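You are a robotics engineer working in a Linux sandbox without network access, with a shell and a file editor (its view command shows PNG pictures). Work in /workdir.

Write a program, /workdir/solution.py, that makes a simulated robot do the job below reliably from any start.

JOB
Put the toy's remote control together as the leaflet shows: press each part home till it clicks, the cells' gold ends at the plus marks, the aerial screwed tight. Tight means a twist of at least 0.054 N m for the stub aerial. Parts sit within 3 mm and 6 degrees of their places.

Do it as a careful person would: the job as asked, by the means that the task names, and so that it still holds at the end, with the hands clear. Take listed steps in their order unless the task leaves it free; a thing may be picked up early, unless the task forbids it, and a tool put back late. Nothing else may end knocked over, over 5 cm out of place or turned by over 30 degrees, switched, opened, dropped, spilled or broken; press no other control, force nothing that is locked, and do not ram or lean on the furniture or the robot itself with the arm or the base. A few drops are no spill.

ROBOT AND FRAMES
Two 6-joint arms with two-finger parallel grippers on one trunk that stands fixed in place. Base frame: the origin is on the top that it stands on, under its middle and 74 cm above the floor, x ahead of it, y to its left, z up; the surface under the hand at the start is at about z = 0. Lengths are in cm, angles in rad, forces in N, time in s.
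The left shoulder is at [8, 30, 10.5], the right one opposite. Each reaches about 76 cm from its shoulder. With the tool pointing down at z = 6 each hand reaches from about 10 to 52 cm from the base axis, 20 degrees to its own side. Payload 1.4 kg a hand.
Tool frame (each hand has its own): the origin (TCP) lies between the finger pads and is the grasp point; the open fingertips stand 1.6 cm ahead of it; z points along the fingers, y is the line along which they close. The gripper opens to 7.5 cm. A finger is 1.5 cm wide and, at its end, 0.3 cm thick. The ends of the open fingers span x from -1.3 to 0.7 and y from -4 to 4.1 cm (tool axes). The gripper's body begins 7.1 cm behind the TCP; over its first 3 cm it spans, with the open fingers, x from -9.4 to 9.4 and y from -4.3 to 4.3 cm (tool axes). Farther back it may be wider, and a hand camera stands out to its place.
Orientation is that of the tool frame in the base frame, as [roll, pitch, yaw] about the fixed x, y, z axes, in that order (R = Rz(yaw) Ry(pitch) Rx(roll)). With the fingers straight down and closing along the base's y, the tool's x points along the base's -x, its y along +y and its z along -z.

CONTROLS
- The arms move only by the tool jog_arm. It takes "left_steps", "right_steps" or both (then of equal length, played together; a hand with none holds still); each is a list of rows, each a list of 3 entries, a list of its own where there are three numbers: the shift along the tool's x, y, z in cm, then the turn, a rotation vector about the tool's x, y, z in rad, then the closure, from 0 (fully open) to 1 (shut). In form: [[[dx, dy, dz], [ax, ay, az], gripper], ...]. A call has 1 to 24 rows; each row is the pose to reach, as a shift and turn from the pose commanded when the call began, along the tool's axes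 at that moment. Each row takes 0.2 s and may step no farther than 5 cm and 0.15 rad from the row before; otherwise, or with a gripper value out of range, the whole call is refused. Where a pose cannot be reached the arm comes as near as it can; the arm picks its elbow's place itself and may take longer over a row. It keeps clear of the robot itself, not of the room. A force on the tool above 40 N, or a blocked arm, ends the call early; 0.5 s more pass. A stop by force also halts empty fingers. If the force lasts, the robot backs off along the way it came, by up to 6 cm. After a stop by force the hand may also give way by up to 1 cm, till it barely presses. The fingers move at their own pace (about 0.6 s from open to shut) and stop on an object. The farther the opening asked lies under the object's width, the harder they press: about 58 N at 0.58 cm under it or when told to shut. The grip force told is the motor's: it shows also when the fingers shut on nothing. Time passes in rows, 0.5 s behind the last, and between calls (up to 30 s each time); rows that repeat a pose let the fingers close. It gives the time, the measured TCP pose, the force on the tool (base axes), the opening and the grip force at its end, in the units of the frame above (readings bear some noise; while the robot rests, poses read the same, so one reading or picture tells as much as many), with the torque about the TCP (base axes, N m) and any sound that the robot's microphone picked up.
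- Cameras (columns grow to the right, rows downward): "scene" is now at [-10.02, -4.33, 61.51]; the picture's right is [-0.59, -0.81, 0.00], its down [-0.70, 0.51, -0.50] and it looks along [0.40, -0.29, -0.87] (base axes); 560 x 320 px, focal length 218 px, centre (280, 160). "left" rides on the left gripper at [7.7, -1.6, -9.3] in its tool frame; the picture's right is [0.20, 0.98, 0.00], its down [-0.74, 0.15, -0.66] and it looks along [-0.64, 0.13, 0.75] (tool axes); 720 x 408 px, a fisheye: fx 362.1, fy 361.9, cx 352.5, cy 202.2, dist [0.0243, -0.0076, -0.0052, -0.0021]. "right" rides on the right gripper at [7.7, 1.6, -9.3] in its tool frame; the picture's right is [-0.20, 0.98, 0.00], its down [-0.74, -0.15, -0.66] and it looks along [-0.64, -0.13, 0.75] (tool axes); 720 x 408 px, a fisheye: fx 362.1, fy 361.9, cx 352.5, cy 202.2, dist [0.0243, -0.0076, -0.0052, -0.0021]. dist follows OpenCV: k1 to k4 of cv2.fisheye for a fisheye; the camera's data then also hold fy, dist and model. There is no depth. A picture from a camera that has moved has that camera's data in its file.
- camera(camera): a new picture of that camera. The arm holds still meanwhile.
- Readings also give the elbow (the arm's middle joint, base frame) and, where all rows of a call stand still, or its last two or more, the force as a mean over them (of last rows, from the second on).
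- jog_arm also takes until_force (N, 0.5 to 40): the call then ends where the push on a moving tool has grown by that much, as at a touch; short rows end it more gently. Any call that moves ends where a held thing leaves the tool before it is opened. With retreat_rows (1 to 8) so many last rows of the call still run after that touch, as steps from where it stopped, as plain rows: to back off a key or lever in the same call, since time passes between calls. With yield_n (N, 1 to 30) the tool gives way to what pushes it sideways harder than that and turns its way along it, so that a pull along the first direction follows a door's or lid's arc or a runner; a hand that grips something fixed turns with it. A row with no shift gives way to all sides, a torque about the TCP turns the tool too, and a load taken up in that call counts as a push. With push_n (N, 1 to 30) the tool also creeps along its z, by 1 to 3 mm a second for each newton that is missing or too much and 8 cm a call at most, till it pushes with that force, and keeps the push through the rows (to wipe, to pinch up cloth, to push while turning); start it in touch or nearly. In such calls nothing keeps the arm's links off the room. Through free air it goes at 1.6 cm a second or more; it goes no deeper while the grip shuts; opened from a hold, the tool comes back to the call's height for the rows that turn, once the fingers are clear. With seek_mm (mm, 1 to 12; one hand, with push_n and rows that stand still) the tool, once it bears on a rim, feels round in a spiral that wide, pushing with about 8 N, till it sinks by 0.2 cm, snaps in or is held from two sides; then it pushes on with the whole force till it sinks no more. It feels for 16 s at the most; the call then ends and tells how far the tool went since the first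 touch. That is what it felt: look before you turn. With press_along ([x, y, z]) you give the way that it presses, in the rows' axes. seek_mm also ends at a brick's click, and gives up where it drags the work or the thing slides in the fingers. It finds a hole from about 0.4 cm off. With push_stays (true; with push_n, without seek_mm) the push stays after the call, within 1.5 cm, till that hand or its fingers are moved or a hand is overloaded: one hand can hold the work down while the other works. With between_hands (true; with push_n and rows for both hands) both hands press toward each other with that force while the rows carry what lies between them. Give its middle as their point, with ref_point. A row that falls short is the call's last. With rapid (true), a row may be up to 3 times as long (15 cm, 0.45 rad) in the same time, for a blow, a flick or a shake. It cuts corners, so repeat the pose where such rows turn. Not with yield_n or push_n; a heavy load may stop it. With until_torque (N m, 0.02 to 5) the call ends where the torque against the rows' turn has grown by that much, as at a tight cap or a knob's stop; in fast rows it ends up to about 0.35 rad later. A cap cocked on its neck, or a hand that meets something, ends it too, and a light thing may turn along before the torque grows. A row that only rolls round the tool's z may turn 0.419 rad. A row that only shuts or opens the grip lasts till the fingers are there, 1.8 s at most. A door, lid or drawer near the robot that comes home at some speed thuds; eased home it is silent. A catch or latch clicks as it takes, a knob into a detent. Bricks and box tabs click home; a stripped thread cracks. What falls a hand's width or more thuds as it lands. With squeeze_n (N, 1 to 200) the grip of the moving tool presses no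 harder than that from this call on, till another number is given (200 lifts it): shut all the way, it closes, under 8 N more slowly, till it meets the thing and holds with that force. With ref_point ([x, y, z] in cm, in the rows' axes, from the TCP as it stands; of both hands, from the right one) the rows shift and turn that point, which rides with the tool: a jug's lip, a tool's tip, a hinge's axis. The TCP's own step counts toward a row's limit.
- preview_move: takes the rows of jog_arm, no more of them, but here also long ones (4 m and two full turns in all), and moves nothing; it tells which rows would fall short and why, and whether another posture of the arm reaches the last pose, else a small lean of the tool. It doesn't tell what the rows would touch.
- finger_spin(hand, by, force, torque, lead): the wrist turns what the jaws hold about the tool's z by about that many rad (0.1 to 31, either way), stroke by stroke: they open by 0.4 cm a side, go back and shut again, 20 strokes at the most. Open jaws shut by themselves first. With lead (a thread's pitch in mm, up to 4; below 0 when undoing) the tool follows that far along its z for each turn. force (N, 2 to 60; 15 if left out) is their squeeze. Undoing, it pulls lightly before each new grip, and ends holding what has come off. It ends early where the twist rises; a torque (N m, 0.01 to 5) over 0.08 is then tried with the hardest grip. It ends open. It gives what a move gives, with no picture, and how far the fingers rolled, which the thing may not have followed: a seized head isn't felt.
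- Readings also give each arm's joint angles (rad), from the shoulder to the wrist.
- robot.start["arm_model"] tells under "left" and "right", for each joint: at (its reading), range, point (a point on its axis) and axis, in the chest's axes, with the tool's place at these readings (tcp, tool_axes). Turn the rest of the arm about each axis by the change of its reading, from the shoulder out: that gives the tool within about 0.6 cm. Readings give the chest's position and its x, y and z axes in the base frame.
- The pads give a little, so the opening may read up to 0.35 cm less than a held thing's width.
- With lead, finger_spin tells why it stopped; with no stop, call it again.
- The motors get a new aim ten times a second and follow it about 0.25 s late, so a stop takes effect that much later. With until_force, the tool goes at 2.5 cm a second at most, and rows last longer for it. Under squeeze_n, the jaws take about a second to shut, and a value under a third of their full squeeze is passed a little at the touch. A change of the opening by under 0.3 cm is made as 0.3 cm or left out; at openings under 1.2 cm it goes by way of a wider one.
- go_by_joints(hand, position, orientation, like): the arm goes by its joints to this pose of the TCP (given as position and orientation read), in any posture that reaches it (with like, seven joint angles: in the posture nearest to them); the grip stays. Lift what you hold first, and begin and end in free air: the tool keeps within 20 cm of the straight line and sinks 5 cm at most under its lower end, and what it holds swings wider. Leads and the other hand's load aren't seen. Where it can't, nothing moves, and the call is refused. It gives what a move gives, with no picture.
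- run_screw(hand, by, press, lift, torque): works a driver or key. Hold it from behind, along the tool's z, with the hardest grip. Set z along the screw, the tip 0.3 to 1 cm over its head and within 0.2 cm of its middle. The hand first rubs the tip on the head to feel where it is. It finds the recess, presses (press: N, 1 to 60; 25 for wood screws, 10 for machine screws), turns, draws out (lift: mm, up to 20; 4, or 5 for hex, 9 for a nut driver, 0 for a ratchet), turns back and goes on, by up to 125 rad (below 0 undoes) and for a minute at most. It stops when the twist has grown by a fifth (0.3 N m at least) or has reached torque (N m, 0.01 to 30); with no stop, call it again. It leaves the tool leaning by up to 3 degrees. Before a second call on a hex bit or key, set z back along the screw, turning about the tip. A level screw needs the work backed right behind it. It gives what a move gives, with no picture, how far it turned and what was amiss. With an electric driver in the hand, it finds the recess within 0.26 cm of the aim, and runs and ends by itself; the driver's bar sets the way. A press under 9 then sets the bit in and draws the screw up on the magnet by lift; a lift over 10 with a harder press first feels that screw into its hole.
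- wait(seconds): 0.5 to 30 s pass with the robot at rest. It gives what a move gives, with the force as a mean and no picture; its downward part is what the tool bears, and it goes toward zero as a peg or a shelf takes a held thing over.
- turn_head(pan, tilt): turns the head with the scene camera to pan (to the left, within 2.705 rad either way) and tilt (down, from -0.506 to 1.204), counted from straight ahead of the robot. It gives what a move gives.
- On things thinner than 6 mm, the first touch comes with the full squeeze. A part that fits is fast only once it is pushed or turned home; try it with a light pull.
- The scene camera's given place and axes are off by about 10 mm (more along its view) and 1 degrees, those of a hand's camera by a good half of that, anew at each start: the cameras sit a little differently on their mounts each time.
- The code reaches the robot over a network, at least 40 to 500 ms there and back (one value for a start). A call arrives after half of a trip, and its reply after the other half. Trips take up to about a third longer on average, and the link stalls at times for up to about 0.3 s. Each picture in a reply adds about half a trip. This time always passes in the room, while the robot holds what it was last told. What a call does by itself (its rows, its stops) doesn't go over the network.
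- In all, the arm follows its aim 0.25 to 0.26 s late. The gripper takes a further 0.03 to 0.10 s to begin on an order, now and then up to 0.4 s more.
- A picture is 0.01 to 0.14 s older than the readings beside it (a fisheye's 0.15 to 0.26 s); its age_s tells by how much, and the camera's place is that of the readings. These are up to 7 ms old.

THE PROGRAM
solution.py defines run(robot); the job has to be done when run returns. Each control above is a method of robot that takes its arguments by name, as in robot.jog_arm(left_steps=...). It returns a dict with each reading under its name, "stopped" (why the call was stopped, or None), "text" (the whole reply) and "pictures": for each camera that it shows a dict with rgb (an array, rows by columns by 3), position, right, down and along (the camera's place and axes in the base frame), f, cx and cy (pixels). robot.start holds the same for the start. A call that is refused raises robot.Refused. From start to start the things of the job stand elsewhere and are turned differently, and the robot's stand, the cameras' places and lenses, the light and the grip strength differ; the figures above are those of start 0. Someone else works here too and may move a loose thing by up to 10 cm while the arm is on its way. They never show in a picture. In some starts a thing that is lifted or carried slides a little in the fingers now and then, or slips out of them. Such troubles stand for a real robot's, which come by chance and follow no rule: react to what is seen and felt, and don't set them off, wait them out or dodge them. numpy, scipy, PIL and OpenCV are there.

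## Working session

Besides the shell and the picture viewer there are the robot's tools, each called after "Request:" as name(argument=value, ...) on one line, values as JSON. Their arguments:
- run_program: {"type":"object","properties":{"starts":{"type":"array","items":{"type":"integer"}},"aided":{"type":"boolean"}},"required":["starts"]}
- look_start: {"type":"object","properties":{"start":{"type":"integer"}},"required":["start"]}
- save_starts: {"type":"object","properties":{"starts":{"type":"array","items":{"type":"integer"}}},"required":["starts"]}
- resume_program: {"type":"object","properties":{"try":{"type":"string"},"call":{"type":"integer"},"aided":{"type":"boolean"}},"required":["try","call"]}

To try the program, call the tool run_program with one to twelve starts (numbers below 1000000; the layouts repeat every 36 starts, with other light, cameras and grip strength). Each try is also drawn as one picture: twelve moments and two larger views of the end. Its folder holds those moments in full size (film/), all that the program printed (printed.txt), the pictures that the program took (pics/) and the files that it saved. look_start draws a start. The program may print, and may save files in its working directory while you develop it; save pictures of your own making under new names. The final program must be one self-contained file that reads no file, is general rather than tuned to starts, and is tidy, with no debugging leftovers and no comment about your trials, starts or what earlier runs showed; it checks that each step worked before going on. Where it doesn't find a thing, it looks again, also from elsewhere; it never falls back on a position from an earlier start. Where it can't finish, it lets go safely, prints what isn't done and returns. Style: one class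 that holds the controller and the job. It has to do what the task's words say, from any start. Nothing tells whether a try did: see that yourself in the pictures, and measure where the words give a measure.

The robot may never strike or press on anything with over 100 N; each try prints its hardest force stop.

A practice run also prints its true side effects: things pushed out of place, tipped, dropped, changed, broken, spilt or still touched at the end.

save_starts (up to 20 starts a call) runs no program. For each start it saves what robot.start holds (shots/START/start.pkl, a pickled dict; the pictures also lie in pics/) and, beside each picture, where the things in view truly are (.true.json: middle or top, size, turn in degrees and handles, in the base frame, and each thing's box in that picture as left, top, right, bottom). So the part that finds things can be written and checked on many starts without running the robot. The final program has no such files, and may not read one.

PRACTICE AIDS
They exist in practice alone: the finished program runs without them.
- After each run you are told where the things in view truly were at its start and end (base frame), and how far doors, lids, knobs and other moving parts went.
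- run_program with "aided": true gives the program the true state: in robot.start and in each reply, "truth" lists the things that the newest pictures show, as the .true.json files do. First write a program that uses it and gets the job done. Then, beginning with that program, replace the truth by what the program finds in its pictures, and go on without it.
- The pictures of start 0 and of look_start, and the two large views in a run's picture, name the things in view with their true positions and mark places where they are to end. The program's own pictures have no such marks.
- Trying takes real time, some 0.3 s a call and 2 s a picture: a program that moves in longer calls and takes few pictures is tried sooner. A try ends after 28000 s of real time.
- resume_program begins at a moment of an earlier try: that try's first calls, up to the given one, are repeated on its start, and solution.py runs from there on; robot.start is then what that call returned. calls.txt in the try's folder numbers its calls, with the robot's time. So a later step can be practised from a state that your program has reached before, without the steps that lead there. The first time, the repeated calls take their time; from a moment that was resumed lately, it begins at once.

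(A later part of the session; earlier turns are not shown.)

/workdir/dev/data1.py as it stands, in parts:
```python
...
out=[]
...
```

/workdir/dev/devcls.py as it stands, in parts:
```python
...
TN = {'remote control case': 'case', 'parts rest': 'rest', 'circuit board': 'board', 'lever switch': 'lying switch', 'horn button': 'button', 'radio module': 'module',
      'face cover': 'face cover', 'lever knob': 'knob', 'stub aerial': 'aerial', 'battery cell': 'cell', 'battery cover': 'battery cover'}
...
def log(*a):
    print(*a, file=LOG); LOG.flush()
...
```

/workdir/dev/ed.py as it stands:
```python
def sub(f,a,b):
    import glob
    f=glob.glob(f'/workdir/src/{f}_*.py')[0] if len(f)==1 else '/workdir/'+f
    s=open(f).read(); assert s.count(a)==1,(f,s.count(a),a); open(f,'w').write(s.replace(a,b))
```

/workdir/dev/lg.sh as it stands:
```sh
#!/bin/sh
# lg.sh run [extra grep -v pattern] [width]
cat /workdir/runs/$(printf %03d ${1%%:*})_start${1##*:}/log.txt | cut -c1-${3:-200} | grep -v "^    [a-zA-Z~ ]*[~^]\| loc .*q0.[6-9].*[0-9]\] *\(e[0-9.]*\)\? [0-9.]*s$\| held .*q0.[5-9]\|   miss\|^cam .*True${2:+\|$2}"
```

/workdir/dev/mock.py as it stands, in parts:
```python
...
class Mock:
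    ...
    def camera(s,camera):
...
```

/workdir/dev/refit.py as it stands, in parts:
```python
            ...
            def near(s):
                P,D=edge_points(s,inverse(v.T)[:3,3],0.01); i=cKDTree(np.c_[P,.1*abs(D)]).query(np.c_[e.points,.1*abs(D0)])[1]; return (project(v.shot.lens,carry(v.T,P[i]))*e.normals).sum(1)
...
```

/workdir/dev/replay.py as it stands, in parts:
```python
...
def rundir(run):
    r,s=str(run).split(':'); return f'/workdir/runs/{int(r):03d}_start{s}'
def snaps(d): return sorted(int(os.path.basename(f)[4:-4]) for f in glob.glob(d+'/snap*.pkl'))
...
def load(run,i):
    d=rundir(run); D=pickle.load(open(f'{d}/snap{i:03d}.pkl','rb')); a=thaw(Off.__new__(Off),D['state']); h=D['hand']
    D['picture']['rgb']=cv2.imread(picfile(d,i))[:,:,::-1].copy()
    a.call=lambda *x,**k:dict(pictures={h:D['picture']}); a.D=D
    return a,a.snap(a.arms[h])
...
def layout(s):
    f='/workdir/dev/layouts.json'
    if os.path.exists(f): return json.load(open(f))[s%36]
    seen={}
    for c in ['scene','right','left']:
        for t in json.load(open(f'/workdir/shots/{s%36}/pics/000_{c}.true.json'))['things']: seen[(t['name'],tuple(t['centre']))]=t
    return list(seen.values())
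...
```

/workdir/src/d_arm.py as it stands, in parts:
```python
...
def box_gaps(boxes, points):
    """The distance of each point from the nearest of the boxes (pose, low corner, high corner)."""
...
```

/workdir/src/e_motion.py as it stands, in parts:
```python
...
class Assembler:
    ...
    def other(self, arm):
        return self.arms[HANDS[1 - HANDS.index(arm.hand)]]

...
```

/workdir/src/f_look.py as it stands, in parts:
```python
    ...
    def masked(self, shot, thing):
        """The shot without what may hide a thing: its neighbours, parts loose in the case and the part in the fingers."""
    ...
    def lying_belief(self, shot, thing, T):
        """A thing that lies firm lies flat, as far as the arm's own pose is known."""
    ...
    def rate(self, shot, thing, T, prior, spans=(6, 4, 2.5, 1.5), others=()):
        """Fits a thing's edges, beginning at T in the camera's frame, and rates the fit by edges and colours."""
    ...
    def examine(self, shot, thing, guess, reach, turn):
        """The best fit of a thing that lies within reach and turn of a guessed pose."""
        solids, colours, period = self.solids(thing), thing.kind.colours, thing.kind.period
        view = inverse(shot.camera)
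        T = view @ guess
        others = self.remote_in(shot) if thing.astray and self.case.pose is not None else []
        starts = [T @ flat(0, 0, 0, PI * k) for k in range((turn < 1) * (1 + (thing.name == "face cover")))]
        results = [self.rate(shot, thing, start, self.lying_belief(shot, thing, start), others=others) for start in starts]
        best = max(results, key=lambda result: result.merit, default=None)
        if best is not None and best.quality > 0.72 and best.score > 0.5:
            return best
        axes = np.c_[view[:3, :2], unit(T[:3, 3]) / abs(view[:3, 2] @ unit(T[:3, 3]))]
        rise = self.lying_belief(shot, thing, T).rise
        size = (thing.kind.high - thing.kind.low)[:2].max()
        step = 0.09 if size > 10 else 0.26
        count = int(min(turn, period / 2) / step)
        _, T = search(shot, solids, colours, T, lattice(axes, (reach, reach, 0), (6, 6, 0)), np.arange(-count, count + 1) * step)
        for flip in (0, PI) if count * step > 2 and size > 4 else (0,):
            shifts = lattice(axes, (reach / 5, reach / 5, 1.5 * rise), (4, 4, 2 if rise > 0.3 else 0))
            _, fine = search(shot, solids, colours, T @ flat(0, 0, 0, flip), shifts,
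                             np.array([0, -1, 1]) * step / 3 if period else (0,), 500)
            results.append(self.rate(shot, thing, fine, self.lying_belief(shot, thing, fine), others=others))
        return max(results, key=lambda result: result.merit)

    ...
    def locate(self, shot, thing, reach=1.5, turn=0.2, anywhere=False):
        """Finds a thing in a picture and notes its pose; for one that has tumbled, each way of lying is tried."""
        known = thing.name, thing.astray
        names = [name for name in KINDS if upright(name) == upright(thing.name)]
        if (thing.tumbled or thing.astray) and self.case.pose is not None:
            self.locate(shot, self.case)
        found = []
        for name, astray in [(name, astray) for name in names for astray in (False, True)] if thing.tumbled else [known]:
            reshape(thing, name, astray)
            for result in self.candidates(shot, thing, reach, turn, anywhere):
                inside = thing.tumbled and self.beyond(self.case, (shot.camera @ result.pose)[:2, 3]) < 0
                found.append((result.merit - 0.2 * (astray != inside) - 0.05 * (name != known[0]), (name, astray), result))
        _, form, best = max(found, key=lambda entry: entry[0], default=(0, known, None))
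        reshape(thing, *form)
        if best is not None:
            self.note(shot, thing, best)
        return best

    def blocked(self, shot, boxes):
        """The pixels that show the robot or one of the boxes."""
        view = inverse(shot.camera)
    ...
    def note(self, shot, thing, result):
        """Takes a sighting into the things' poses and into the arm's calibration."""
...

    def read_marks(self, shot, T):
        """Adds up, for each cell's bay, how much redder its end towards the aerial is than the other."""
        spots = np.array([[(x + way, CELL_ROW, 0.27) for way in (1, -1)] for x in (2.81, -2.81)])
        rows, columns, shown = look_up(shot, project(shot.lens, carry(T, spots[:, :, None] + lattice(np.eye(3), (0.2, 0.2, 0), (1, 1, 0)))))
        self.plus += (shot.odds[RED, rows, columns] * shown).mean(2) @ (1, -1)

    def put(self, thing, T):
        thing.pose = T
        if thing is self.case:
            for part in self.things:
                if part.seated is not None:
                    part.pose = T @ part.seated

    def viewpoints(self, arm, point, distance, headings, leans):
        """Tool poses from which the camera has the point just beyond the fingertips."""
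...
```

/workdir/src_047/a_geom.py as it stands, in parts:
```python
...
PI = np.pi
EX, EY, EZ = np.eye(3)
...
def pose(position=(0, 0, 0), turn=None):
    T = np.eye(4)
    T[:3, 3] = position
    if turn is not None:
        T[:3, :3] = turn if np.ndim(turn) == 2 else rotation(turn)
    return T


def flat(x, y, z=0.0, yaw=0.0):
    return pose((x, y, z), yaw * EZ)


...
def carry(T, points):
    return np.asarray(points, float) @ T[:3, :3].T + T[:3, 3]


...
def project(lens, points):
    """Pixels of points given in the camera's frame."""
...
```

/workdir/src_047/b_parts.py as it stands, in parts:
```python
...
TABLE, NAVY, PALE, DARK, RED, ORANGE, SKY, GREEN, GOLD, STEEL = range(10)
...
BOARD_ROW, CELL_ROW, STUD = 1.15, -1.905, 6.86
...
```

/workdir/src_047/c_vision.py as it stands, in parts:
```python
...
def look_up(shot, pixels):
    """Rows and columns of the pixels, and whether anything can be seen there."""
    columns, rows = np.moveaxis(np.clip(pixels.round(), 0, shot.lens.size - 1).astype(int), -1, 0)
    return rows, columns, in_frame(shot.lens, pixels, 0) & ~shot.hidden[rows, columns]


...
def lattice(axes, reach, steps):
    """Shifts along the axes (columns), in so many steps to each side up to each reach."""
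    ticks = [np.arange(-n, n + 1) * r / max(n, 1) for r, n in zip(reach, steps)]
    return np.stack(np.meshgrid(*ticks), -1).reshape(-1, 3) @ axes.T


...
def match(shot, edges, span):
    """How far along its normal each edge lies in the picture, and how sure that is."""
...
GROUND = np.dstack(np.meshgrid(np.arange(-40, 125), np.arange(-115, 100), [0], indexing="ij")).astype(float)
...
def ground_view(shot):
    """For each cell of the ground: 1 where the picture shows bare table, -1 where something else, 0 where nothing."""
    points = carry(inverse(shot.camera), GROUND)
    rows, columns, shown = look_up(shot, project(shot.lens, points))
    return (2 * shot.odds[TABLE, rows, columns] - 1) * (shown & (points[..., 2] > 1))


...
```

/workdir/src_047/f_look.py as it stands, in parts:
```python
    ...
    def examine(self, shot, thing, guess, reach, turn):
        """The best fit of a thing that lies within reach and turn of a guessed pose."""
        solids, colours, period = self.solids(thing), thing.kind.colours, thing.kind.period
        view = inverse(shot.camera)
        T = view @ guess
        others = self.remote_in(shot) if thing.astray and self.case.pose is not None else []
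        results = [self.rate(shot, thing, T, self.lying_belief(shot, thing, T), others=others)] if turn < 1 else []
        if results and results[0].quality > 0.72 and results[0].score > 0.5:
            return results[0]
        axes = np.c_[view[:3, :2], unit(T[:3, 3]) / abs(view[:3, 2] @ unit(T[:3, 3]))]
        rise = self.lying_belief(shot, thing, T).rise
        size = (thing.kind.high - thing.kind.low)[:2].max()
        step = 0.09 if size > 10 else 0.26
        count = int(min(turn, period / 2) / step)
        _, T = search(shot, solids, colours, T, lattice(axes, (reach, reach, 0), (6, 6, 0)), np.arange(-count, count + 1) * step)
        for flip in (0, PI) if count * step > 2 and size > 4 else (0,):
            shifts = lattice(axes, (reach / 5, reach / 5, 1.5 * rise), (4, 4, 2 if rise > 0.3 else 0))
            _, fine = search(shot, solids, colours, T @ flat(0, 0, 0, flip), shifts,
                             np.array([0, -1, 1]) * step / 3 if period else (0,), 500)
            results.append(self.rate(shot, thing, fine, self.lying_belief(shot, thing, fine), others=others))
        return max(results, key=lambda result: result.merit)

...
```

```bash
cd /workdir; sed -n '/^def look_up/,/^def /p;/^def develop/,/^def /p' src/c_vision.py; python - <<'E'
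exec(open('dev/ed.py').read())
sub('f','''        starts = [T @ flat(0, 0, 0, PI * k) for k in range((turn < 1) * (1 + (thing.name == "face cover")))]
        results = [self.rate(shot, thing, start, self.lying_belief(shot, thing, start), others=others) for start in starts]
        best = max(results, key=lambda result: result.merit, default=None)
        if best is not None and best.quality > 0.72 and best.score > 0.5:
            return best
''','''        results = [self.rate(shot, thing, T, self.lying_belief(shot, thing, T), others=others)] if turn < 1 else []
        if results and results[0].quality > 0.72 and results[0].score > 0.5:
            return results[0]
''')
sub('f','''        if best is not None:
            self.note(shot, thing, best)
''','''        if best is not None:
            if thing.name == "face cover" and self.end_for_end(shot, best.pose):
                turned = best.pose @ flat(0, 0, 0, PI)
                best = self.rate(self.masked(shot, thing), thing, turned, self.lying_belief(shot, thing, turned))
            self.note(shot, thing, best)
''')
sub('f','''    def read_marks(self, shot, T):
        """Adds up, for each cell's bay, how much redder its end towards the aerial is than the other."""
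        spots = np.array([[(x + way, CELL_ROW, 0.27) for way in (1, -1)] for x in (2.81, -2.81)])
        rows, columns, shown = look_up(shot, project(shot.lens, carry(T, spots[:, :, None] + lattice(np.eye(3), (0.2, 0.2, 0), (1, 1, 0)))))
        self.plus += (shot.odds[RED, rows, columns] * shown).mean(2) @ (1, -1)
''','''    def read_marks(self, shot, T):
        """Adds up, for each cell's bay, how much redder its end towards the aerial is than the other."""
        spots = np.array([[(x + way, CELL_ROW, 0.27) for way in (1, -1)] for x in (2.81, -2.81)])
        patches = spots[:, :, None] + lattice(np.eye(3), (0.2, 0.2, 0), (1, 1, 0))
        rows, columns, shown = look_up(shot, project(shot.lens, carry(T, patches)))
        self.plus += (shot.odds[RED, rows, columns] * shown).mean(2) @ (1, -1)

    def end_for_end(self, shot, T):
        """Tells whether the face cover's arrows and its hole for the aerial show at the other end than in that pose."""
        marks = np.array([(6.83, 0, 1.44), (5.28, 0, 1.44), (2.92, 0, 1.44), (-4.1, 1.18, 1.44), (-4.1, -1.18, 1.44)])
        rows, columns, shown = look_up(shot, project(shot.lens, carry(T, np.array([marks, marks * (-1, -1, 1)]))))
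        here, there = ((1 - shot.odds[ORANGE, rows, columns]) * shown).sum(1)
        return there > here + 0.5
''')
E
cat > /tmp/t7.py <<'E'
exec(open('/workdir/dev/replay.py').read())
marks = np.array([(6.83, 0, 1.44), (5.28, 0, 1.44), (2.92, 0, 1.44), (-4.1, 1.18, 1.44), (-4.1, -1.18, 1.44)])
for s in range(132,144):
  run=f'47:{s}'; out=[]
  for l in open(rundir(run)+'/log.txt'):
    if ' loc ' in l and 'face cover q' in l:
        i=int(l.split()[1]); a,shot=load(run,i); F=open(f'{rundir(run)}/fit{i:03d}.pkl','rb')
        while 1:
            n,_,T=pickle.load(F)
            if n=='face cover': break
        rows, columns, shown = look_up(shot, project(shot.lens, carry(T, np.array([marks, marks * (-1, -1, 1)]))))
        h,t=((1 - shot.odds[ORANGE, rows, columns]) * shown).sum(1); out.append(f'{np.linalg.norm(T[:3,3]):.0f}:{h-t:+.1f}')
  print(s,*out[:14])
E
export OMP_NUM_THREADS=1; python /tmp/t7.py
```

```text
def develop(picture, white, camera):
    """A picture with each pixel's odds of showing each of the colours."""
    ratio = ((picture["rgb"] + 4.0) / white).astype(np.float32)
    logs = np.log(cv2.GaussianBlur(ratio, (0, 0), 0.6))
    light, red, blue = logs.mean(2), logs[..., 0] - logs[..., 1], logs[..., 2] - logs[..., 1]
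    odds = np.zeros((STEEL + 1,) + light.shape, np.float32)
    for tag, l, r, b, spread in TONES:
        misfit = ((light - l) / 0.3) ** 2 + ((red - r) ** 2 + (blue - b) ** 2) / spread ** 2
        odds[tag] = np.maximum(odds[tag], (1 + misfit / 6) ** -4)
    odds /= odds.sum(0) + 0.002
    odds[STEEL] = odds[PALE] + odds[DARK]
    return Rec(lens=lens_of(picture), camera=camera, odds=odds, image=np.sqrt(ratio), light=light,
               hidden=np.zeros(light.shape, bool))


def paint(shot, solids, T, grow=2):
def look_up(shot, pixels):
    """Rows and columns of the pixels, and whether anything can be seen there."""
    columns, rows = np.moveaxis(np.clip(pixels.round(), 0, shot.lens.size - 1).astype(int), -1, 0)
    return rows, columns, in_frame(shot.lens, pixels, 0) & ~shot.hidden[rows, columns]


def probes_of(solids, T, count, others=()):
132 24:+0.8 20:+1.6 18:+2.9 16:+2.7 16:+2.7
133 33:+1.6 34:+1.1 28:+1.2 27:+2.7 27:+1.3 30:+1.1 25:+2.8 27:+2.2 27:+1.7 27:+2.2 31:+1.5 33:+2.0 40:+0.4 40:+0.1
134 48:+0.1 20:+2.6 17:+2.6 15:+2.7 15:+2.7 23:+1.0 19:+3.6 17:+3.8 17:+3.8 20:+2.5 19:+4.2 17:+3.8 17:+3.8
135 29:+1.3 28:+1.8 32:+0.3 20:+2.4 17:+3.7 15:+3.6 15:+3.6 21:+2.8 17:+3.8 15:+3.1 15:+3.1
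136 42:+0.6 27:+1.9 27:+2.2 27:+1.5 30:+0.6 25:+2.9 21:+3.1 18:+3.6 16:+4.5 16:+4.5 21:+4.0 19:+2.7 17:+3.9 17:+3.9
137 55:-1.1 28:-1.1 27:-2.6 27:-1.2 30:-1.0 25:-2.3 30:-1.2 25:-1.9 33:+0.0 20:-1.8 18:-3.4 16:-2.9 16:-2.9 21:-3.0
138 39:+0.9 30:+0.8 28:+1.2 27:+1.5 27:+0.8 30:+0.5 25:+1.6 38:+1.6 30:+0.9 34:+1.0 28:+1.8 30:+0.0 21:+2.7 17:+3.0
139 45:+1.2 27:+2.7 27:+2.9 28:+1.3 30:+1.7 43:-0.0 29:+1.4 43:+1.1 35:+0.6 20:+4.0 17:+2.0 15:+2.2 15:+2.2 21:+2.8
140 43:+0.8 43:+0.7 20:+2.0 17:+2.7 15:+3.4 15:+3.4
141 29:-0.7 28:-2.2 27:-2.7 27:-1.9 30:-1.1 25:-2.5 33:-0.2 31:-1.1 30:-0.9 31:-1.1 31:-1.2 29:-1.5
142 54:-0.9 20:-2.2 18:-3.2 17:-3.2 17:-3.2
143 29:+2.1 45:+1.2 27:+2.6 27:+2.6 27:+1.6 30:+1.2 25:+3.0 29:+2.4 45:+0.7 20:+3.5 17:+3.2 15:+3.0 15:+3.0
```

```bash
cd /workdir; dev/lg.sh 47:141 | grep -n "switch\|TROUBLE\|STEP" | grep -v "touch\|press" | cut -c1-150 | awk '/STEP 5/{p=0} /STEP 7/{p=1} NR==1{p=1} p' | head -70
```

```text
1:STEP 0 calibrate_camera CHECKPOINT 0
3:STEP 1 calibrate_camera CHECKPOINT 1
5:STEP 2 survey CHECKPOINT 2
9:STEP 3 take_stock CHECKPOINT 41
14: loc 76 l lying switch q0.54 s0.59 n58 [4.89, -2.27, -0.2, -1.74, 0.09, -61.21] e19.3 WRONG 0.8s
15: loc 78 r lying switch None 0.5s
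16: loc 80 r lying switch None 0.7s
17: loc 83 l lying switch None 0.3s
18: loc 87 r lying switch None 0.8s
19: loc 109 l lying switch q0.60 s0.67 n25 [28.97, 15.04, 0.55, 0.03, 0.13, -169.57] e13.4 WRONG 1.2s
20: loc 111 l lying switch None 0.3s
21: loc 113 l lying switch None 0.2s
22: loc 116 r lying switch None 0.4s
23: loc 119 l lying switch None 0.5s
24:   TROUBLE c119 the lying switch is lost
30: loc 163 l lying switch q0.74 s0.60 n31 [37.71, 28.61, 0.61, -0.01, -0.01, -80.54] e29.5 WRONG 0.3s
31: loc 167 l lying switch q0.67 s0.45 n70 [36.48, 29.12, 0.56, -0.06, 2.95, -79.27] e29.3 WRONG 0.3s
33:STEP 4 settle_case CHECKPOINT 167
83:STEP 7 switch CHECKPOINT 304
84: loc 306 l lying switch None 0.1s
86: loc 308 l lying switch None 1.3s
88: loc 311 r lying switch None 1.9s
89: loc 315 l lying switch None 2.1s
90: loc 317 r lying switch q0.61 s0.54 n39 [-4.37, 18.61, -0.0, -0.05, -0.8, -166.15] e30.2 WRONG 3.8s
91: loc 319 l lying switch None 2.4s
92: loc 321 l lying switch None 3.5s
93: loc 323 l lying switch None 4.1s
94:   TROUBLE c323 the lying switch is lost
97: loc 332 r switch q0.82 s0.39 n26 [12.12, -5.07, 1.46, 1.05, -0.84, 2.63] e3.6 WRONG 2.2s
98: loc 335 r switch None 4.5s
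99: loc 337 r switch None 4.4s
100: loc 340 l switch None 3.7s
101: loc 343 r switch None 4.0s
102: loc 347 l lying switch q0.82 s0.68 n32 [11.91, -2.04, 0.01, 5.94, 5.68, 0.19] e4.1 WRONG 1.6s
103: loc 350 r lying switch q0.89 s0.65 n59 [12.91, -2.38, -0.91, 1.75, -3.94, 91.44] e3.1 WRONG 4.2s
104:   plan c350 ('lying switch', 'right', (7.262865897679595), (0.0), ([24.,  0.]))
105: loc 356 r lying switch None 1.1s
106:   TROUBLE c356 the lying switch is not where it was
108: loc 364 r lying switch q0.83 s0.50 n50 [13.11, -2.4, -0.81, -6.11, -0.7, 100.35] e3.1 WRONG 4.0s
109:   plan c364 ('lying switch', 'left', (7.389868075913624), (2.0544325472829434e-08), ([24.,  0.]))
110: loc 369 l lying switch None 0.8s
111:   TROUBLE c369 the lying switch is not where it was
113: loc 375 r lying switch None 3.5s
114: loc 377 r lying switch None 3.7s
115: loc 380 l lying switch None 3.9s
116: loc 383 r lying switch q0.61 s0.35 n62 [11.93, -2.73, -0.37, 21.87, -7.48, 94.43] e3.5 WRONG 4.0s
117:   plan c383 ('lying switch', 'left', (6.805373868970141), (8.244655759078066e-07), ([24.,  0.]))
118: loc 388 l lying switch None 0.8s
119:   TROUBLE c388 the lying switch is not where it was
121: loc 394 r lying switch q0.56 s0.60 n87 [2.25, 3.51, 0.27, -0.21, -0.03, -75.1] e15.4 WRONG 4.2s
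122:   TROUBLE c394 no hand can take the lying switch
124: loc 402 l lying switch None 3.3s
125: loc 404 l lying switch q0.50 s0.61 n52 [2.99, 1.95, 1.49, 4.91, 1.11, 30.1] e13.9 WRONG 4.1s
126:   TROUBLE c404 no hand can take the lying switch
128: loc 409 l lying switch None 2.5s
129: loc 411 l lying switch q0.58 s0.61 n70 [4.47, -3.33, -0.03, 0.41, -0.0, -68.67] e11.2 WRONG 3.1s
130:   plan c411 ('lying switch', 'left', (5.987248727495823), (0.00033964524865696163), ([24.,  0.]))
131:   plan c412 ('lying switch', 'right', (6.271733351293354), (0.00033964524865696163), ([24.,  0.]))
133:   plan c415 ('lying switch', 'left', (8.335669181783995), (0.00033964524865696163), ([24.,  0.]))
135:   TROUBLE c417 no hand can take the lying switch
137: loc 422 r lying switch None 3.5s
138: loc 424 r lying switch q0.81 s0.61 n55 [12.41, 2.68, -0.73, 20.16, 11.64, -95.75] e7.5 WRONG 4.0s
139:   plan c424 ('lying switch', 'right', (6.758178983194425), (0.0003404078025033038), ([24.,  0.]))
140: loc 427 r lying switch q0.91 s0.44 n74 [12.04, 2.67, -1.33, 21.91, 5.18, -94.23] e7.8 WRONG 0.4s
141: loc 430 r lying switch q0.51 s0.60 n38 [-5.2, 5.01, -0.43, -10.93, -0.68, -103.55] e22.5 WRONG 1.4s
142:   TROUBLE c430 the lying switch has been moved
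```

```bash
cd /workdir; export OMP_NUM_THREADS=1; cat dev/t_miss.py; python dev/t_miss.py 47:141 "lying switch" 9.5 -44.6 167
```

```text
# t_miss.py run:start name x y lastsnap : why a thing at (x,y) was not found
exec(open('/workdir/dev/replay.py').read())
run_,name=sys.argv[1:3]; P=np.array([float(sys.argv[3]),float(sys.argv[4]),.5]); ims=[]
for i in [i for i in snaps(rundir(run_)) if i<=int(sys.argv[5])]:
    a,shot=load(run_,i); p=carry(inverse(shot.camera),P); px=project(shot.lens,p)
    if not(p[2]>0 and in_frame(shot.lens,px,5)) or np.linalg.norm(p)>48 or shot.hidden[int(px[1]),int(px[0])]: continue
    t=[t for t in a.things if t.name==name][-1]; t.pose=None; t.trust=0
    v=a.masked(shot,t); b=a.blocked(shot,a.room[:2]); G=a.patches(v,t)
    r=a.examine(v,t,flat(*P[:2],t.kind.stand),3,PI)
    print(i,shot.arm.hand,'dist',round(np.linalg.norm(p)),'blocked',b[int(px[1]),int(px[0])],'patches',[g[:2,3].round(0).tolist() for g in G[:5]],'exam',round(r.quality,2),round(r.score,2),r.count)
    im=a.D['picture']['rgb'].copy(); im[b]=im[b]*.6+(60,0,0); x,y=px.astype(int); ims.append(draw(im,[px[None]],[max(0,x-50),max(0,y-40),x+50,y+40],2,text=i))
cv2.imwrite('/workdir/pics/m.png',sheet(ims,1400))
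34 right dist 25 blocked False patches [[9.0, -44.0], [3.0, -36.0], [5.0, -38.0], [7.0, -40.0], [8.0, -25.0]] exam 0.63 0.64 63
37 right dist 38 blocked False patches [[8.0, -45.0]] exam 0.75 0.71 103
```

View /workdir/pics/m.png

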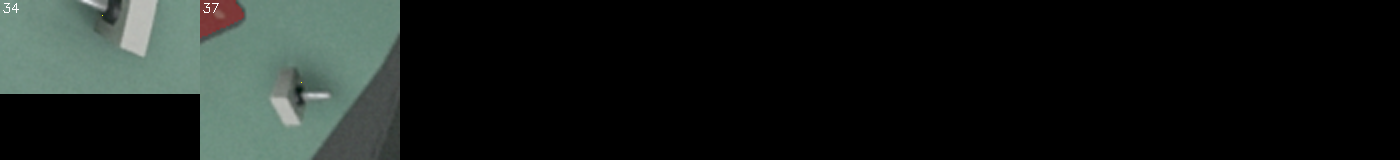

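```bash
cd /workdir; export OMP_NUM_THREADS=1; grep -n "^GROUND" -A3 src/*.py | head; cat > dev/t_cov.py <<'E'
exec(open('/workdir/dev/replay.py').read())
run_=sys.argv[1]; ims=[]
for lo,hi in [map(int,x.split('-')) for x in sys.argv[2:]]:
    cov=np.zeros(GROUND.shape[:2]); cams=[]
    for i in [i for i in snaps(rundir(run_)) if lo<=i<=hi]:
        a,shot=load(run_,i); shot.hidden|=a.blocked(shot,a.room[:2])
        clear=(ground_view(shot)!=0)&(np.linalg.norm(GROUND-shot.camera[:3,3],axis=2)<44); cov+=cv2.erode(clear.astype(np.uint8),np.ones((5,5),np.uint8)); cams.append((i,shot.camera[:3,3]))
    reach=np.min([np.linalg.norm(GROUND-arm.points[0]*(1,1,0),axis=2) for arm in a.arms.values()],0)
    worth=((box_gaps(a.room+a.stand,GROUND-1.5*EZ)>0)&(reach>7)&(reach<56))
    im=np.zeros(cov.shape+(3,),np.uint8); im[...,2]=worth*160*(cov==0); im[...,1]=np.minimum(cov,3)*70; im=cv2.resize(im,None,fx=3,fy=3,interpolation=0)
    def px(p): k=np.unravel_index(np.linalg.norm(GROUND[...,:2]-p[:2],axis=2).argmin(),cov.shape); return int(k[1]*3),int(k[0]*3)
    for i,c in cams: cv2.putText(im,str(i),px(c),0,.35,(255,255,255))
    for L in range(36):
        for t in layout(L):
            if t['name'] in TN: cv2.circle(im,px(np.array(t['centre'])),1,(255,200,0),-1)
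    ims.append(im)
cv2.imwrite('/workdir/pics/m.png',np.hstack(ims))
E
python dev/t_cov.py 47:141 42-76 88-109
```

```text
src/c_vision.py:201:GROUND = np.dstack(np.meshgrid(np.arange(-40, 125), np.arange(-115, 100), [0], indexing="ij")).astype(float)
src/c_vision.py-202-
src/c_vision.py-203-
src/c_vision.py-204-def box_solid(T, low, high):
```

View /workdir/pics/m.png

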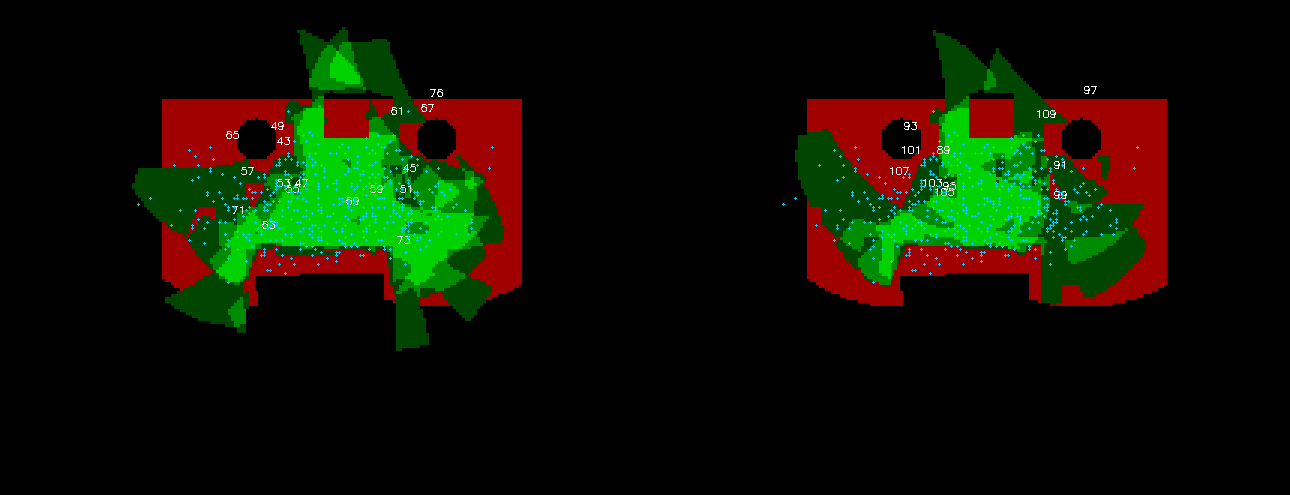

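```bash
cd /workdir; cat > /tmp/t8.py <<'E'
import re,glob,numpy as np
D={}
for f in glob.glob('runs/04[57]_*/log.txt'):
    if '134' in f or '137' in f: continue
    for l in open(f):
        m=re.match(r' loc (\d+) . (.*?) q([\d.]+) s([\d.]+) n(\d+) \[(.*)\] e([\d.]+)',l)
        if m:
            q,s,n,e=float(m[3]),float(m[4]),int(m[5]),float(m[7]); D.setdefault(m[2],[]).append((q,s,n,(q+s)*n/(n+15),e))
for k,v in D.items():
    v=np.array(v); T=v[v[:,4]<2.5]; F=v[v[:,4]>3.5]; c=np.percentile(T[:,2],45); N=T[T[:,2]>=c]
    print(k.ljust(14),len(T),'near(n>=%d) trust p1/5/50'%c,np.percentile(N[:,3],[1,5,50]).round(2),'q',np.percentile(N[:,0],[1,5]).round(2),'| false',len(F),np.sort(F[:,3])[::-1][:12].round(2))
E
python /tmp/t8.py
```

```text
face cover     372 near(n>=380) trust p1/5/50 [1.21 1.3  1.43] q [0.73 0.74] | false 2 [1.44 1.15]
case           2608 near(n>=915) trust p1/5/50 [1.1  1.25 1.45] q [0.62 0.69] | false 7 [1.24 1.17 1.17 1.16 1.15 1.1  1.04]
rest           368 near(n>=229) trust p1/5/50 [1.23 1.31 1.58] q [0.76 0.85] | false 1 [0.93]
battery cover  438 near(n>=199) trust p1/5/50 [1.47 1.6  1.73] q [0.74 0.79] | false 6 [1.31 1.27 1.2  0.9  0.88 0.85]
aerial         225 near(n>=112) trust p1/5/50 [1.2  1.27 1.49] q [0.66 0.74] | false 0 []
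lying switch   335 near(n>=126) trust p1/5/50 [1.21 1.31 1.5 ] q [0.65 0.72] | false 16 [1.12 1.12 1.02 0.99 0.98 0.92 0.9  0.9  0.89 0.86 0.83 0.8 ]
board          185 near(n>=343) trust p1/5/50 [1.45 1.46 1.6 ] q [0.76 0.79] | false 0 []
cell           333 near(n>=102) trust p1/5/50 [0.86 1.09 1.41] q [0.53 0.6 ] | false 0 []
knob           320 near(n>=75) trust p1/5/50 [1.24 1.29 1.44] q [0.84 0.88] | false 3 [0.76 0.73 0.59]
module         167 near(n>=72) trust p1/5/50 [1.17 1.3  1.53] q [0.68 0.82] | false 0 []
button         141 near(n>=109) trust p1/5/50 [1.38 1.41 1.54] q [0.75 0.8 ] | false 0 []
switch         155 near(n>=254) trust p1/5/50 [1.44 1.47 1.55] q [0.78 0.8 ] | false 1 [0.77]
```

```bash
cd /workdir; dev/lg.sh 47:143 | awk '/^STEP 16/{p=1} p' | cut -c1-150 | grep -v "^   touch\|grip\|floor" | head -90
```

```text
STEP 16 battery cover CHECKPOINT 892
   plan c895 ('battery cover', 'left', (0.6338423649946308), (0.0), None)
   hold c911 [-0.01, 0.08, -0.02] [-0.1, 0.1, -0.2]
   TAP c921 0.09 -1.98 2.01 -0.05 0.06 -0.37 F 0.4 -0.1 4.6 o 2.26
      truth [([0.09, -1.97, 2.8], [1.9, 3.7], -180, 2)]
   TAP c924 0.12 -1.96 2.6 0.58 0.29 -0.61 F -1.2 0.7 5.2 o 2.26
      truth [([0.12, -1.83, 3.2], [2.6, 3.9], -180, 1)]
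   TAP c927 -0.05 -1.92 2.62 0.12 0.26 -0.49 F 0.0 0.2 5.6 o 2.26
      truth [([-0.02, -1.8, 3.3], [2.6, 3.9], -180, 1)]
   TAP c930 0.15 -1.96 2.11 0.57 -0.96 0.2 F -0.5 0.5 4.7 o 2.26
      truth [([0.17, -1.92, 2.8], [2.0, 3.6], -179, 1)]
   TAP c933 -0.12 -1.9 2.66 -0.98 0.5 0.0 F -0.3 -0.2 6.0 o 2.26
      truth [([-0.02, -1.8, 3.3], [2.6, 3.9], -179, 0)]
   TAP c936 -0.06 -2.03 2.23 -0.41 -0.22 0.01 F -1.1 1.3 5.7 o 2.26
      truth [([0.03, -1.89, 2.8], [2.0, 3.5], -179, 1)]
   TAP c939 -0.14 -2.02 2.22 -0.21 0.51 -0.08 F 0.8 0.5 5.6 o 2.26
      truth [([-0.11, -1.86, 2.7], [2.1, 3.4], -180, 1)]
   TAP c942 0.09 -1.92 2.61 0.81 0.37 -0.16 F -0.9 0.1 5.1 o 2.26
      truth [([0.12, -1.83, 3.2], [2.6, 3.9], -180, 1)]
   TAP c945 -0.06 -1.89 2.62 0.08 0.54 0.04 F -1.5 0.2 5.5 o 2.26
      truth [([-0.02, -1.8, 3.2], [2.6, 3.9], -179, 1)]
   TROUBLE c945 the battery cover does not go onto its pins
      at lay_on:1784 < bring:2114 < fit_part:2184
   pull c948 ((1.17), [(0.29), (0.7)])
   sticks False [([-0.02, -1.8, 4.4], [3.8, 5.1], -179, 1)]
   plan c959 ('battery cover', 'right', (0.49798582821722387), (0.30438728325362185), None)
   hold c977 [0.03, 0.06, -0.13] [-0.1, 0.2, 0.1]
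   !! c978 stopped in row 4 (right hand): the held thing left the tool; the commanded pose is now the measured one ['stopped in row 4 (right hand): th
   TROUBLE c978 the battery cover has slipped out
      at jog:999 < jog:2360 < play:1009 < move:1022 < rise:1035 < pick:1633 < fetch:1523 < bring:2110 < fit_part:2184
   LANDED [([15.1, 5.9, 0.6], [0.0, 1.2], 123.0, 0)]
   plan c985 ('battery cover', 'right', (1.4486665456243641), (0.39564187379397414), None)
   hold c1000 [-0.0, -0.08, -0.04] [-0.3, -0.2, 0.2]
   TAP c1015 -0.11 -1.93 1.76 1.21 1.11 0.38 F 0.0 1.4 3.6 o 2.26
      truth [([-0.05, -1.94, 2.6], [1.9, 3.2], -180, 1)]
   TAP c1018 -0.07 -1.93 1.74 -0.19 0.31 -0.09 F -0.3 0.7 3.0 o 2.26
      truth [([-0.05, -1.94, 2.5], [1.7, 3.3], -180, 2)]
 loc 1028 r case q0.58 s0.66 n478 [22.88, 11.94, 0.07, -0.05, 0.06, -32.99] e0.8 0.4s
   tips c1028 [-0.11, -0.05, -1.03] [0.2, 0.4, 0.3]
   press c1030 -0.37 -1.91 2.53 -179.43 -0.47 -0.7 F 0.4 0.7 9.5 o 0.0
   press c1031 -0.35 -1.91 2.43 -179.44 -0.41 -0.59 F 0.0 0.1 12.0 o 0.0
   press c1032 -0.43 -1.96 2.32 -179.78 -0.4 -0.57 F 0.5 1.0 18.4 o 0.0
   press c1033 -0.4 -1.98 2.21 179.82 -0.39 -0.55 F -0.1 -0.8 20.4 o 0.0
   press c1034 -0.42 -2.14 2.0 179.65 -0.33 -0.55 F -0.2 -0.2 25.1 o 0.0
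   press c1035 -0.38 -2.2 1.58 179.25 -0.44 -0.64 F -0.3 0.0 28.8 o 0.0
   press c1036 -0.07 -2.03 2.71 -179.96 -1.2 -0.63 F -0.4 1.4 1.7 o 0.0
   seat c1038 ('battery cover', (0.95), (0.81), ([-0.07,  0.05, -0.02,  0.04,  0.01,  0.  ]))
   sits True [([0.05, -1.97, 2.2], [1.2, 3.1], 179, 3)]
DONE battery cover calls 146 cpu 17 t 1916 [([0.05, -1.97, 2.2], [1.2, 3.1], 179, 3)]
END 1039
```

```bash
cd /workdir; cat > dev/st.py <<'E'
# st.py runs... : taps / pushes / troubles per step
import sys,glob,re,collections
for r in sys.argv[1:]:
  for f in sorted(glob.glob(f'/workdir/runs/{int(r):03d}_*/log.txt')):
    out=[]; cur=None
    for l in open(f):
        if l.startswith('STEP'): cur=dict(n=' '.join(l.split()[2:-2]),t=0,p=0,x=0,r=0); out.append(cur); prev=''
        elif cur is None: continue
        elif l.startswith('   TAP'): cur['t']+=1
        elif l.startswith('   TROUBLE'): cur['x']+=1
        elif l.startswith('   hold'): cur['r']+=1
        elif l.startswith('   touch') and prev.startswith('   tips'): cur['p']+=1
        if l.startswith(('   tips','   touch')): prev=l
    print(f.split('start')[1][:-8],' '.join(f"{c['n'][:3]}:{c['t']}"+(f"p{c['p']}" if c['p'] else '')+'!'*c['x'] for c in out if c['n'] not in('calibrate_camera','survey','take_stock','settle_case')))
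E
python dev/st.py 45 47; for s in 132 133 135 136 138 139 140; do dev/lg.sh 47:$s | awk '/^STEP 16/{p=1} p' | grep -A1 "TAP\|plan" | grep -v "^--\|touch\|grip\|!!" | paste -s | sed 's/F [-0-9. ]*o [0-9.]*//g; s/  */ /g; s/TAP/\n TAP/g' | cut -c1-150; done
```

```text
120 boa:2 swi:1 swi:2 but:1 mod:1 fac:4 kno:3 kno:3 aer:1 cel:1p1 cel:1p12!!!!!!!!!!!!
121 boa:1 swi:1 swi:1 but:3 mod:1 fac:2!!!!!!!! kno:7 kno:4 aer:1 cel:1p1 cel:1p1! bat:8p1!!
122 boa:3 swi:4 swi:1 but:1 mod:1 fac:2!!!!!! kno:4 kno:3 aer:1!!!!!!!!!!!!
123 
124 boa:1 swi:1 swi:3 but:1 mod:1 fac:1 kno:4 kno:1 aer:7 cel:1p1 cel:1p1 bat:2p1
125 boa:2 swi:1 swi:4 but:1 mod:3! fac:1! kno:1 kno:9 aer:1 cel:1p1 cel:1p1 bat:2p1
126 
127 boa:6 swi:2! swi:1 but:1 mod:3 fac:2 kno:4 kno:1 aer:0!!!!!!!!!!!!
128 boa:3 swi:1p9!!!!!!!!!!!!
129 boa:2 swi:1 swi:1 but:3 mod:1 fac:1 kno:1 kno:3 aer:12!!!!!!!!!!!!
130 
131 boa:1 swi:1 swi:1 but:3!! mod:3 fac:1!!!!!!!!!!! kno:1p7!!!!!! kno:3 aer:1 cel:1p1 cel:1p1 bat:9p12!!!!!!!!!!!!
132 boa:1 swi:2 swi:2 but:3 mod:1! fac:1 kno:5 kno:5 aer:2 cel:1p1 cel:1p1 bat:2p1
133 boa:4 swi:8 swi:2 but:3 mod:1! fac:1 kno:3 kno:3 aer:3 cel:1p1 cel:1p1 bat:2p1
134 boa:1 swi:1! swi:1!!!!! but:3 mod:1 fac:1! kno:4 kno:5 aer:0!!!!!!!!
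135 boa:1 swi:1 swi:1 but:3 mod:1 fac:1 kno:3 kno:4 aer:2 cel:1p1 cel:1p1 bat:4p1
136 boa:1 swi:1 swi:1 but:3 mod:1 fac:3 kno:1 kno:2 aer:3 cel:1p1 cel:1p1 bat:1p1
137 boa:3 swi:1 swi:5p1! but:2 mod:1 fac:8p3!!! kno:5 kno:14! aer:0!!!!!!!!
138 boa:3 swi:3 swi:2 but:4 mod:3 fac:1 kno:3 kno:2 aer:4 cel:1p1! cel:1p1! bat:2p1
139 boa:1 swi:1 swi:1 but:4 mod:2 fac:1 kno:4 kno:1 aer:2 cel:1p1 cel:1p1 bat:3p1
140 boa:1 swi:1 swi:1 but:3 mod:1 fac:2 kno:5 kno:3 aer:11 cel:1p1 cel:1p1 bat:5p1
141 boa:3 swi:1 swi:0!!!!!!!!
142 boa:4 swi:1 swi:1 but:2 mod:2 fac:9p1! kno:1! kno:19!! aer:0!!!!!!!!
143 boa:1 swi:2 swi:9 but:3 mod:3 fac:1 kno:3 kno:3 aer:2 cel:1p1 cel:1p1 bat:11p1!!
 plan c874 ('battery cover', 'right', (0.45901584177629595), (0.0), None)	 
 TAP c899 0.13 -2.01 1.96 -1.51 -0.19 179.97 	 truth [([0.14, -1.99, 2.6], [1.9, 3.2], 0, 0)]	 
 TAP c902 0.05 -1.97 1.96 0.54 0.39 179.97 	 truth [([0.08, -1.92, 2.6], [1.9, 3.3], 0, 2)]
 plan c920 ('battery cover', 'right', (0.6000431580306873), (0.0), None)	 
 TAP c946 -0.15 -1.9 2.0 -0.02 0.17 0.09 	 truth [([-0.14, -1.93, 2.6], [1.9, 3.3], 179, 2)]	 
 TAP c949 0.0 -1.9 2.0 0.31 -0.02 0.27 	 truth [([-0.05, -1.9, 2.6], [1.9, 3.3], 179, 2)]
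 plan c1002 ('battery cover', 'right', (0.6000000000000001), (0.0), ([ 30., -10.]))	 plan c1024 ('battery cover', 'right', (0.6000000000000001), (0.0)
 TAP c1049 0.09 -1.91 1.85 -0.55 -0.2 0.03 	 truth [([0.13, -1.88, 2.4], [1.8, 3.1], -180, 1)]	 
 TAP c1052 0.07 -1.96 1.82 0.55 -0.33 0.18 	 truth [([0.08, -1.97, 2.4], [1.8, 3.1], -180, 1)]	 
 TAP c1055 0.06 -2.02 1.77 0.25 -0.09 -0.3 	 truth [([0.04, -2.06, 2.4], [1.8, 3.1], 179, 1)]	 
 TAP c1058 -0.05 -1.92 1.79 0.11 -0.13 0.13 	 truth [([0.03, -1.92, 2.4], [1.8, 3.1], -179, 1)]
 plan c939 ('battery cover', 'right', (0.6000000000000001), (0.0), None)	 
 TAP c971 0.02 -1.95 1.76 0.03 0.12 0.01 	 truth [([0.08, -1.93, 2.4], [1.7, 3.1], 1, 0)]
 plan c944 ('battery cover', 'right', (3.9727993034116778), (0.0), ([34., 0.]))	 plan c970 ('battery cover', 'right', (1.416220152681467), (0.0), None
 TAP c999 -0.13 -2.05 1.81 -0.0 0.21 -0.14 	 truth [([-0.12, -2.02, 2.4], [1.8, 3.1], -180, 0)]	 
 TAP c1002 -0.08 -1.95 1.76 0.16 0.23 0.2 	 truth [([-0.13, -1.92, 2.4], [1.8, 3.0], -180, 1)]
 plan c985 ('battery cover', 'right', (0.720510790118266), (0.0), None)	 
 TAP c1017 0.18 -1.84 2.58 0.14 -0.33 0.09 	 truth [([0.07, -1.88, 3.2], [2.5, 3.9], -180, 2)]	 
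 TAP c1020 0.12 -2.03 1.72 -0.04 -0.46 0.11 	 truth [([-0.01, -2.06, 2.4], [1.7, 3.1], -180, 2)]	 
 TAP c1023 0.02 -1.96 1.64 -0.21 -0.07 -0.03 	 truth [([-0.06, -1.93, 2.3], [1.5, 3.0], -180, 2)]
 plan c852 ('battery cover', 'right', (1.2034482825044563), (0.0), None)	 
 TAP c879 -0.07 -1.95 1.76 0.17 0.07 0.19 	 truth [([-0.17, -2.0, 2.4], [1.8, 3.1], -180, 2)]	 
 TAP c882 0.02 -1.89 2.55 0.36 -0.17 0.13 	 truth [([-0.07, -1.9, 3.2], [2.6, 3.9], -180, 2)]	 
 TAP c885 -0.04 -2.02 1.77 -0.39 0.08 -0.32 	 truth [([-0.17, -2.0, 2.4], [1.8, 3.1], -180, 1)]	 
 TAP c888 -0.06 -1.92 2.56 0.42 -0.16 -0.27 	 truth [([-0.17, -1.9, 3.2], [2.6, 3.9], -180, 2)]	 
 TAP c891 -0.08 -1.96 1.78 -0.25 0.26 0.22 	 truth [([-0.17, -1.9, 2.4], [1.8, 3.1], -180, 1)]
```

```bash
cd /workdir; dev/lg.sh 47:135 | awk '/^STEP 4/{p=1} /^STEP 5/{p=0} p' | cut -c1-260 | head -50; dev/lg.sh 47:137 | awk '/^STEP 7/{p=1} /^STEP 8/{p=0} p' | cut -c1-160 | grep -v press | head -50
```

```text
STEP 4 settle_case CHECKPOINT 69
   station c71 ((8.845884591967007), (0.0), ([16., -8.]), (0.5235987755982988))
   plan c71 ('case', 'left', (0.0), (0.0), None)
   TROUBLE c76 the left arm finds no way
      at go:1086 < travel:1106 < pick:1603 < fetch:1523 < settle_case:2055
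   station c80 ((8.846043639974026), (6.490448974562957e-10), ([16., -8.]), (0.5235987755982988))
   plan c80 ('case', 'left', (3.732086700592216e-09), (1.2980897949125914e-09), None)
   TROUBLE c85 the left arm finds no way
      at go:1086 < travel:1106 < pick:1603 < fetch:1523 < settle_case:2055
   station c89 ((8.851007356300705), (7.279657934786314e-10), ([16., -8.]), (0.5235987755982988))
   plan c89 ('case', 'left', (4.139924048066036e-09), (1.4559315869572629e-09), None)
   TROUBLE c94 the left arm finds no way
      at go:1086 < travel:1106 < pick:1603 < fetch:1523 < settle_case:2055
   station c98 ((8.845441634561764), (7.315615041126984e-10), ([16., -8.]), (0.5235987755982988))
   plan c98 ('case', 'left', (4.103155373064922e-09), (1.4631230082253969e-09), None)
   TROUBLE c103 the left arm finds no way
      at go:1086 < travel:1106 < pick:1603 < fetch:1523 < settle_case:2055
   station c107 ((8.84723320325887), (7.316269255752094e-10), ([16., -8.]), (0.5235987755982988))
   plan c107 ('case', 'left', (4.115328162175788e-09), (1.4632538511504189e-09), None)
   TROUBLE c112 the left arm finds no way
      at go:1086 < travel:1106 < pick:1603 < fetch:1523 < settle_case:2055
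   station c116 ((8.845545266763153), (7.316274467362478e-10), ([16., -8.]), (0.5235987755982988))
   plan c116 ('case', 'left', (4.1009047797783995e-09), (1.4632548934724957e-09), None)
   TROUBLE c121 the left arm finds no way
      at go:1086 < travel:1106 < pick:1603 < fetch:1523 < settle_case:2055
   station c125 ((8.847740744513123), (7.316274482093888e-10), ([16., -8.]), (0.5235987755982988))
   plan c125 ('case', 'left', (4.117567643773561e-09), (1.4632548964187776e-09), None)
   touch c140 -0.11 -0.15 -0.05 179.73 0.05 -0.26 F -1.4 -0.5 3.9 o 7.5
   floor c140 -0.0669933536090217
   grip c146 6.12 55.7 [-1.1, 0.8, 0.8]
   hold c146 [0.09, 0.07, -0.04] [0.3, -0.2, -0.2]
   touch c152 -1.02 0.11 -0.07 -0.15 -0.69 -171.79 F -0.4 0.0 2.2 o 6.12
DONE settle_case calls 89 cpu 223 t 557 
STEP 7 switch CHECKPOINT 225
 loc 228 l lying switch None 0.3s
 loc 230 l lying switch None 3.7s
 loc 232 r case None 0.2s
 loc 232 r lying switch None 2.8s
 loc 234 l case None 0.1s
 loc 234 l switch q0.57 s0.57 n57 [-17.14, 17.24, -5.8, -28.55, -23.41, 52.16] e43.7 WRONG 2.7s
   TROUBLE c234 no hand can take the switch
      at relay:1499 < choose:1509 < fetch:1522 < bring:2110 < fit_part:2184
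 loc 251 l case None 0.1s
 loc 251 l switch None 1.7s
   plan c255 ('lying switch', 'right', (0.09324624000553802), (0.0), None)
   grip c265 1.9 57.1 [-0.2, -0.9, -0.2]
   hold c265 [-0.0, -0.16, 0.04] [-0.1, -0.2, -0.3]
   touch c270 27.58 -1.89 1.32 -59.66 -0.35 60.43 F -1.3 0.3 2.5 o 1.9
   plan c275 ('switch', 'right', (0.0), (0.0), None)
   touch c285 26.55 -0.88 0.09 -179.57 -0.39 -32.7 F -0.9 1.0 3.5 o 3.64
   floor c285 -0.2179280748255643
   grip c291 1.9 57.0 [0.4, 0.3, -0.6]
   hold c291 [0.17, -0.05, 0.2] [-0.3, -0.3, 0.3]
   touch c306 -4.05 1.14 1.32 0.07 0.35 -89.77 F 0.9 -0.9 5.2 o 1.9
   TAP c307 -4.02 1.17 1.39 1.29 0.1 -88.24 F 0.9 -0.9 5.2 o 1.9
      truth [([-4.08, 1.17, 2.9], [1.5, 4.3], -89, 2), ([4.16, 1.16, 2.7], [1.4, 4.1], 0, 0)]
   TAP c316 -4.03 1.16 1.38 0.34 -0.05 -88.27 F 0.1 -0.1 5.4 o 1.9
      truth [([-4.08, 1.17, 2.9], [1.5, 4.3], -89, 2), ([4.16, 1.16, 2.7], [1.4, 4.1], 0, 0)]
   touch c318 -4.17 0.82 2.09 -0.05 -0.82 -89.66 F 0.9 0.6 6.2 o 1.9
   TAP c319 -4.19 0.99 2.07 -0.2 -1.28 -90.07 F 0.9 0.6 6.2 o 1.9
      truth [([-4.05, 1.02, 3.3], [1.8, 4.7], -91, 3), ([4.04, 1.13, 2.7], [1.4, 4.1], 0, 0)]
   touch c321 -4.01 0.97 1.93 0.13 -0.59 -90.54 F -0.6 -1.2 4.3 o 1.9
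   TAP c322 -4.04 1.01 1.96 0.27 -0.75 -91.17 F -0.6 -1.2 4.3 o 1.9
      truth [([-3.9, 1.04, 3.2], [1.8, 4.6], -92, 2), ([4.15, 1.1, 2.7], [1.4, 4.1], -1, 0)]
   touch c324 -4.17 1.17 1.57 0.2 0.04 -89.84 F 0.2 -0.4 3.3 o 1.9
   TAP c325 -4.13 1.19 1.59 0.24 -0.0 -89.94 F 0.2 -0.4 3.3 o 1.9
      truth [([-4.06, 1.24, 2.9], [1.5, 4.3], -90, 1), ([4.13, 1.18, 2.7], [1.4, 4.1], 0, 0)]
   tips c347 [-0.08, 0.01, -1.04] [0.1, -0.0, -0.0]
   touch c348 -3.89 1.28 2.37 -179.86 0.01 -179.91 F -0.7 -0.4 3.4 o 1.33
   !! c351 None ['heard: snap']
DONE switch calls 129 cpu 318 t 993 [([-4.17, 1.13, 2.8], [1.5, 4.2], -90, 0), ([4.02, 1.15, 2.7], [1.4, 4.1], 0, 0)]
```

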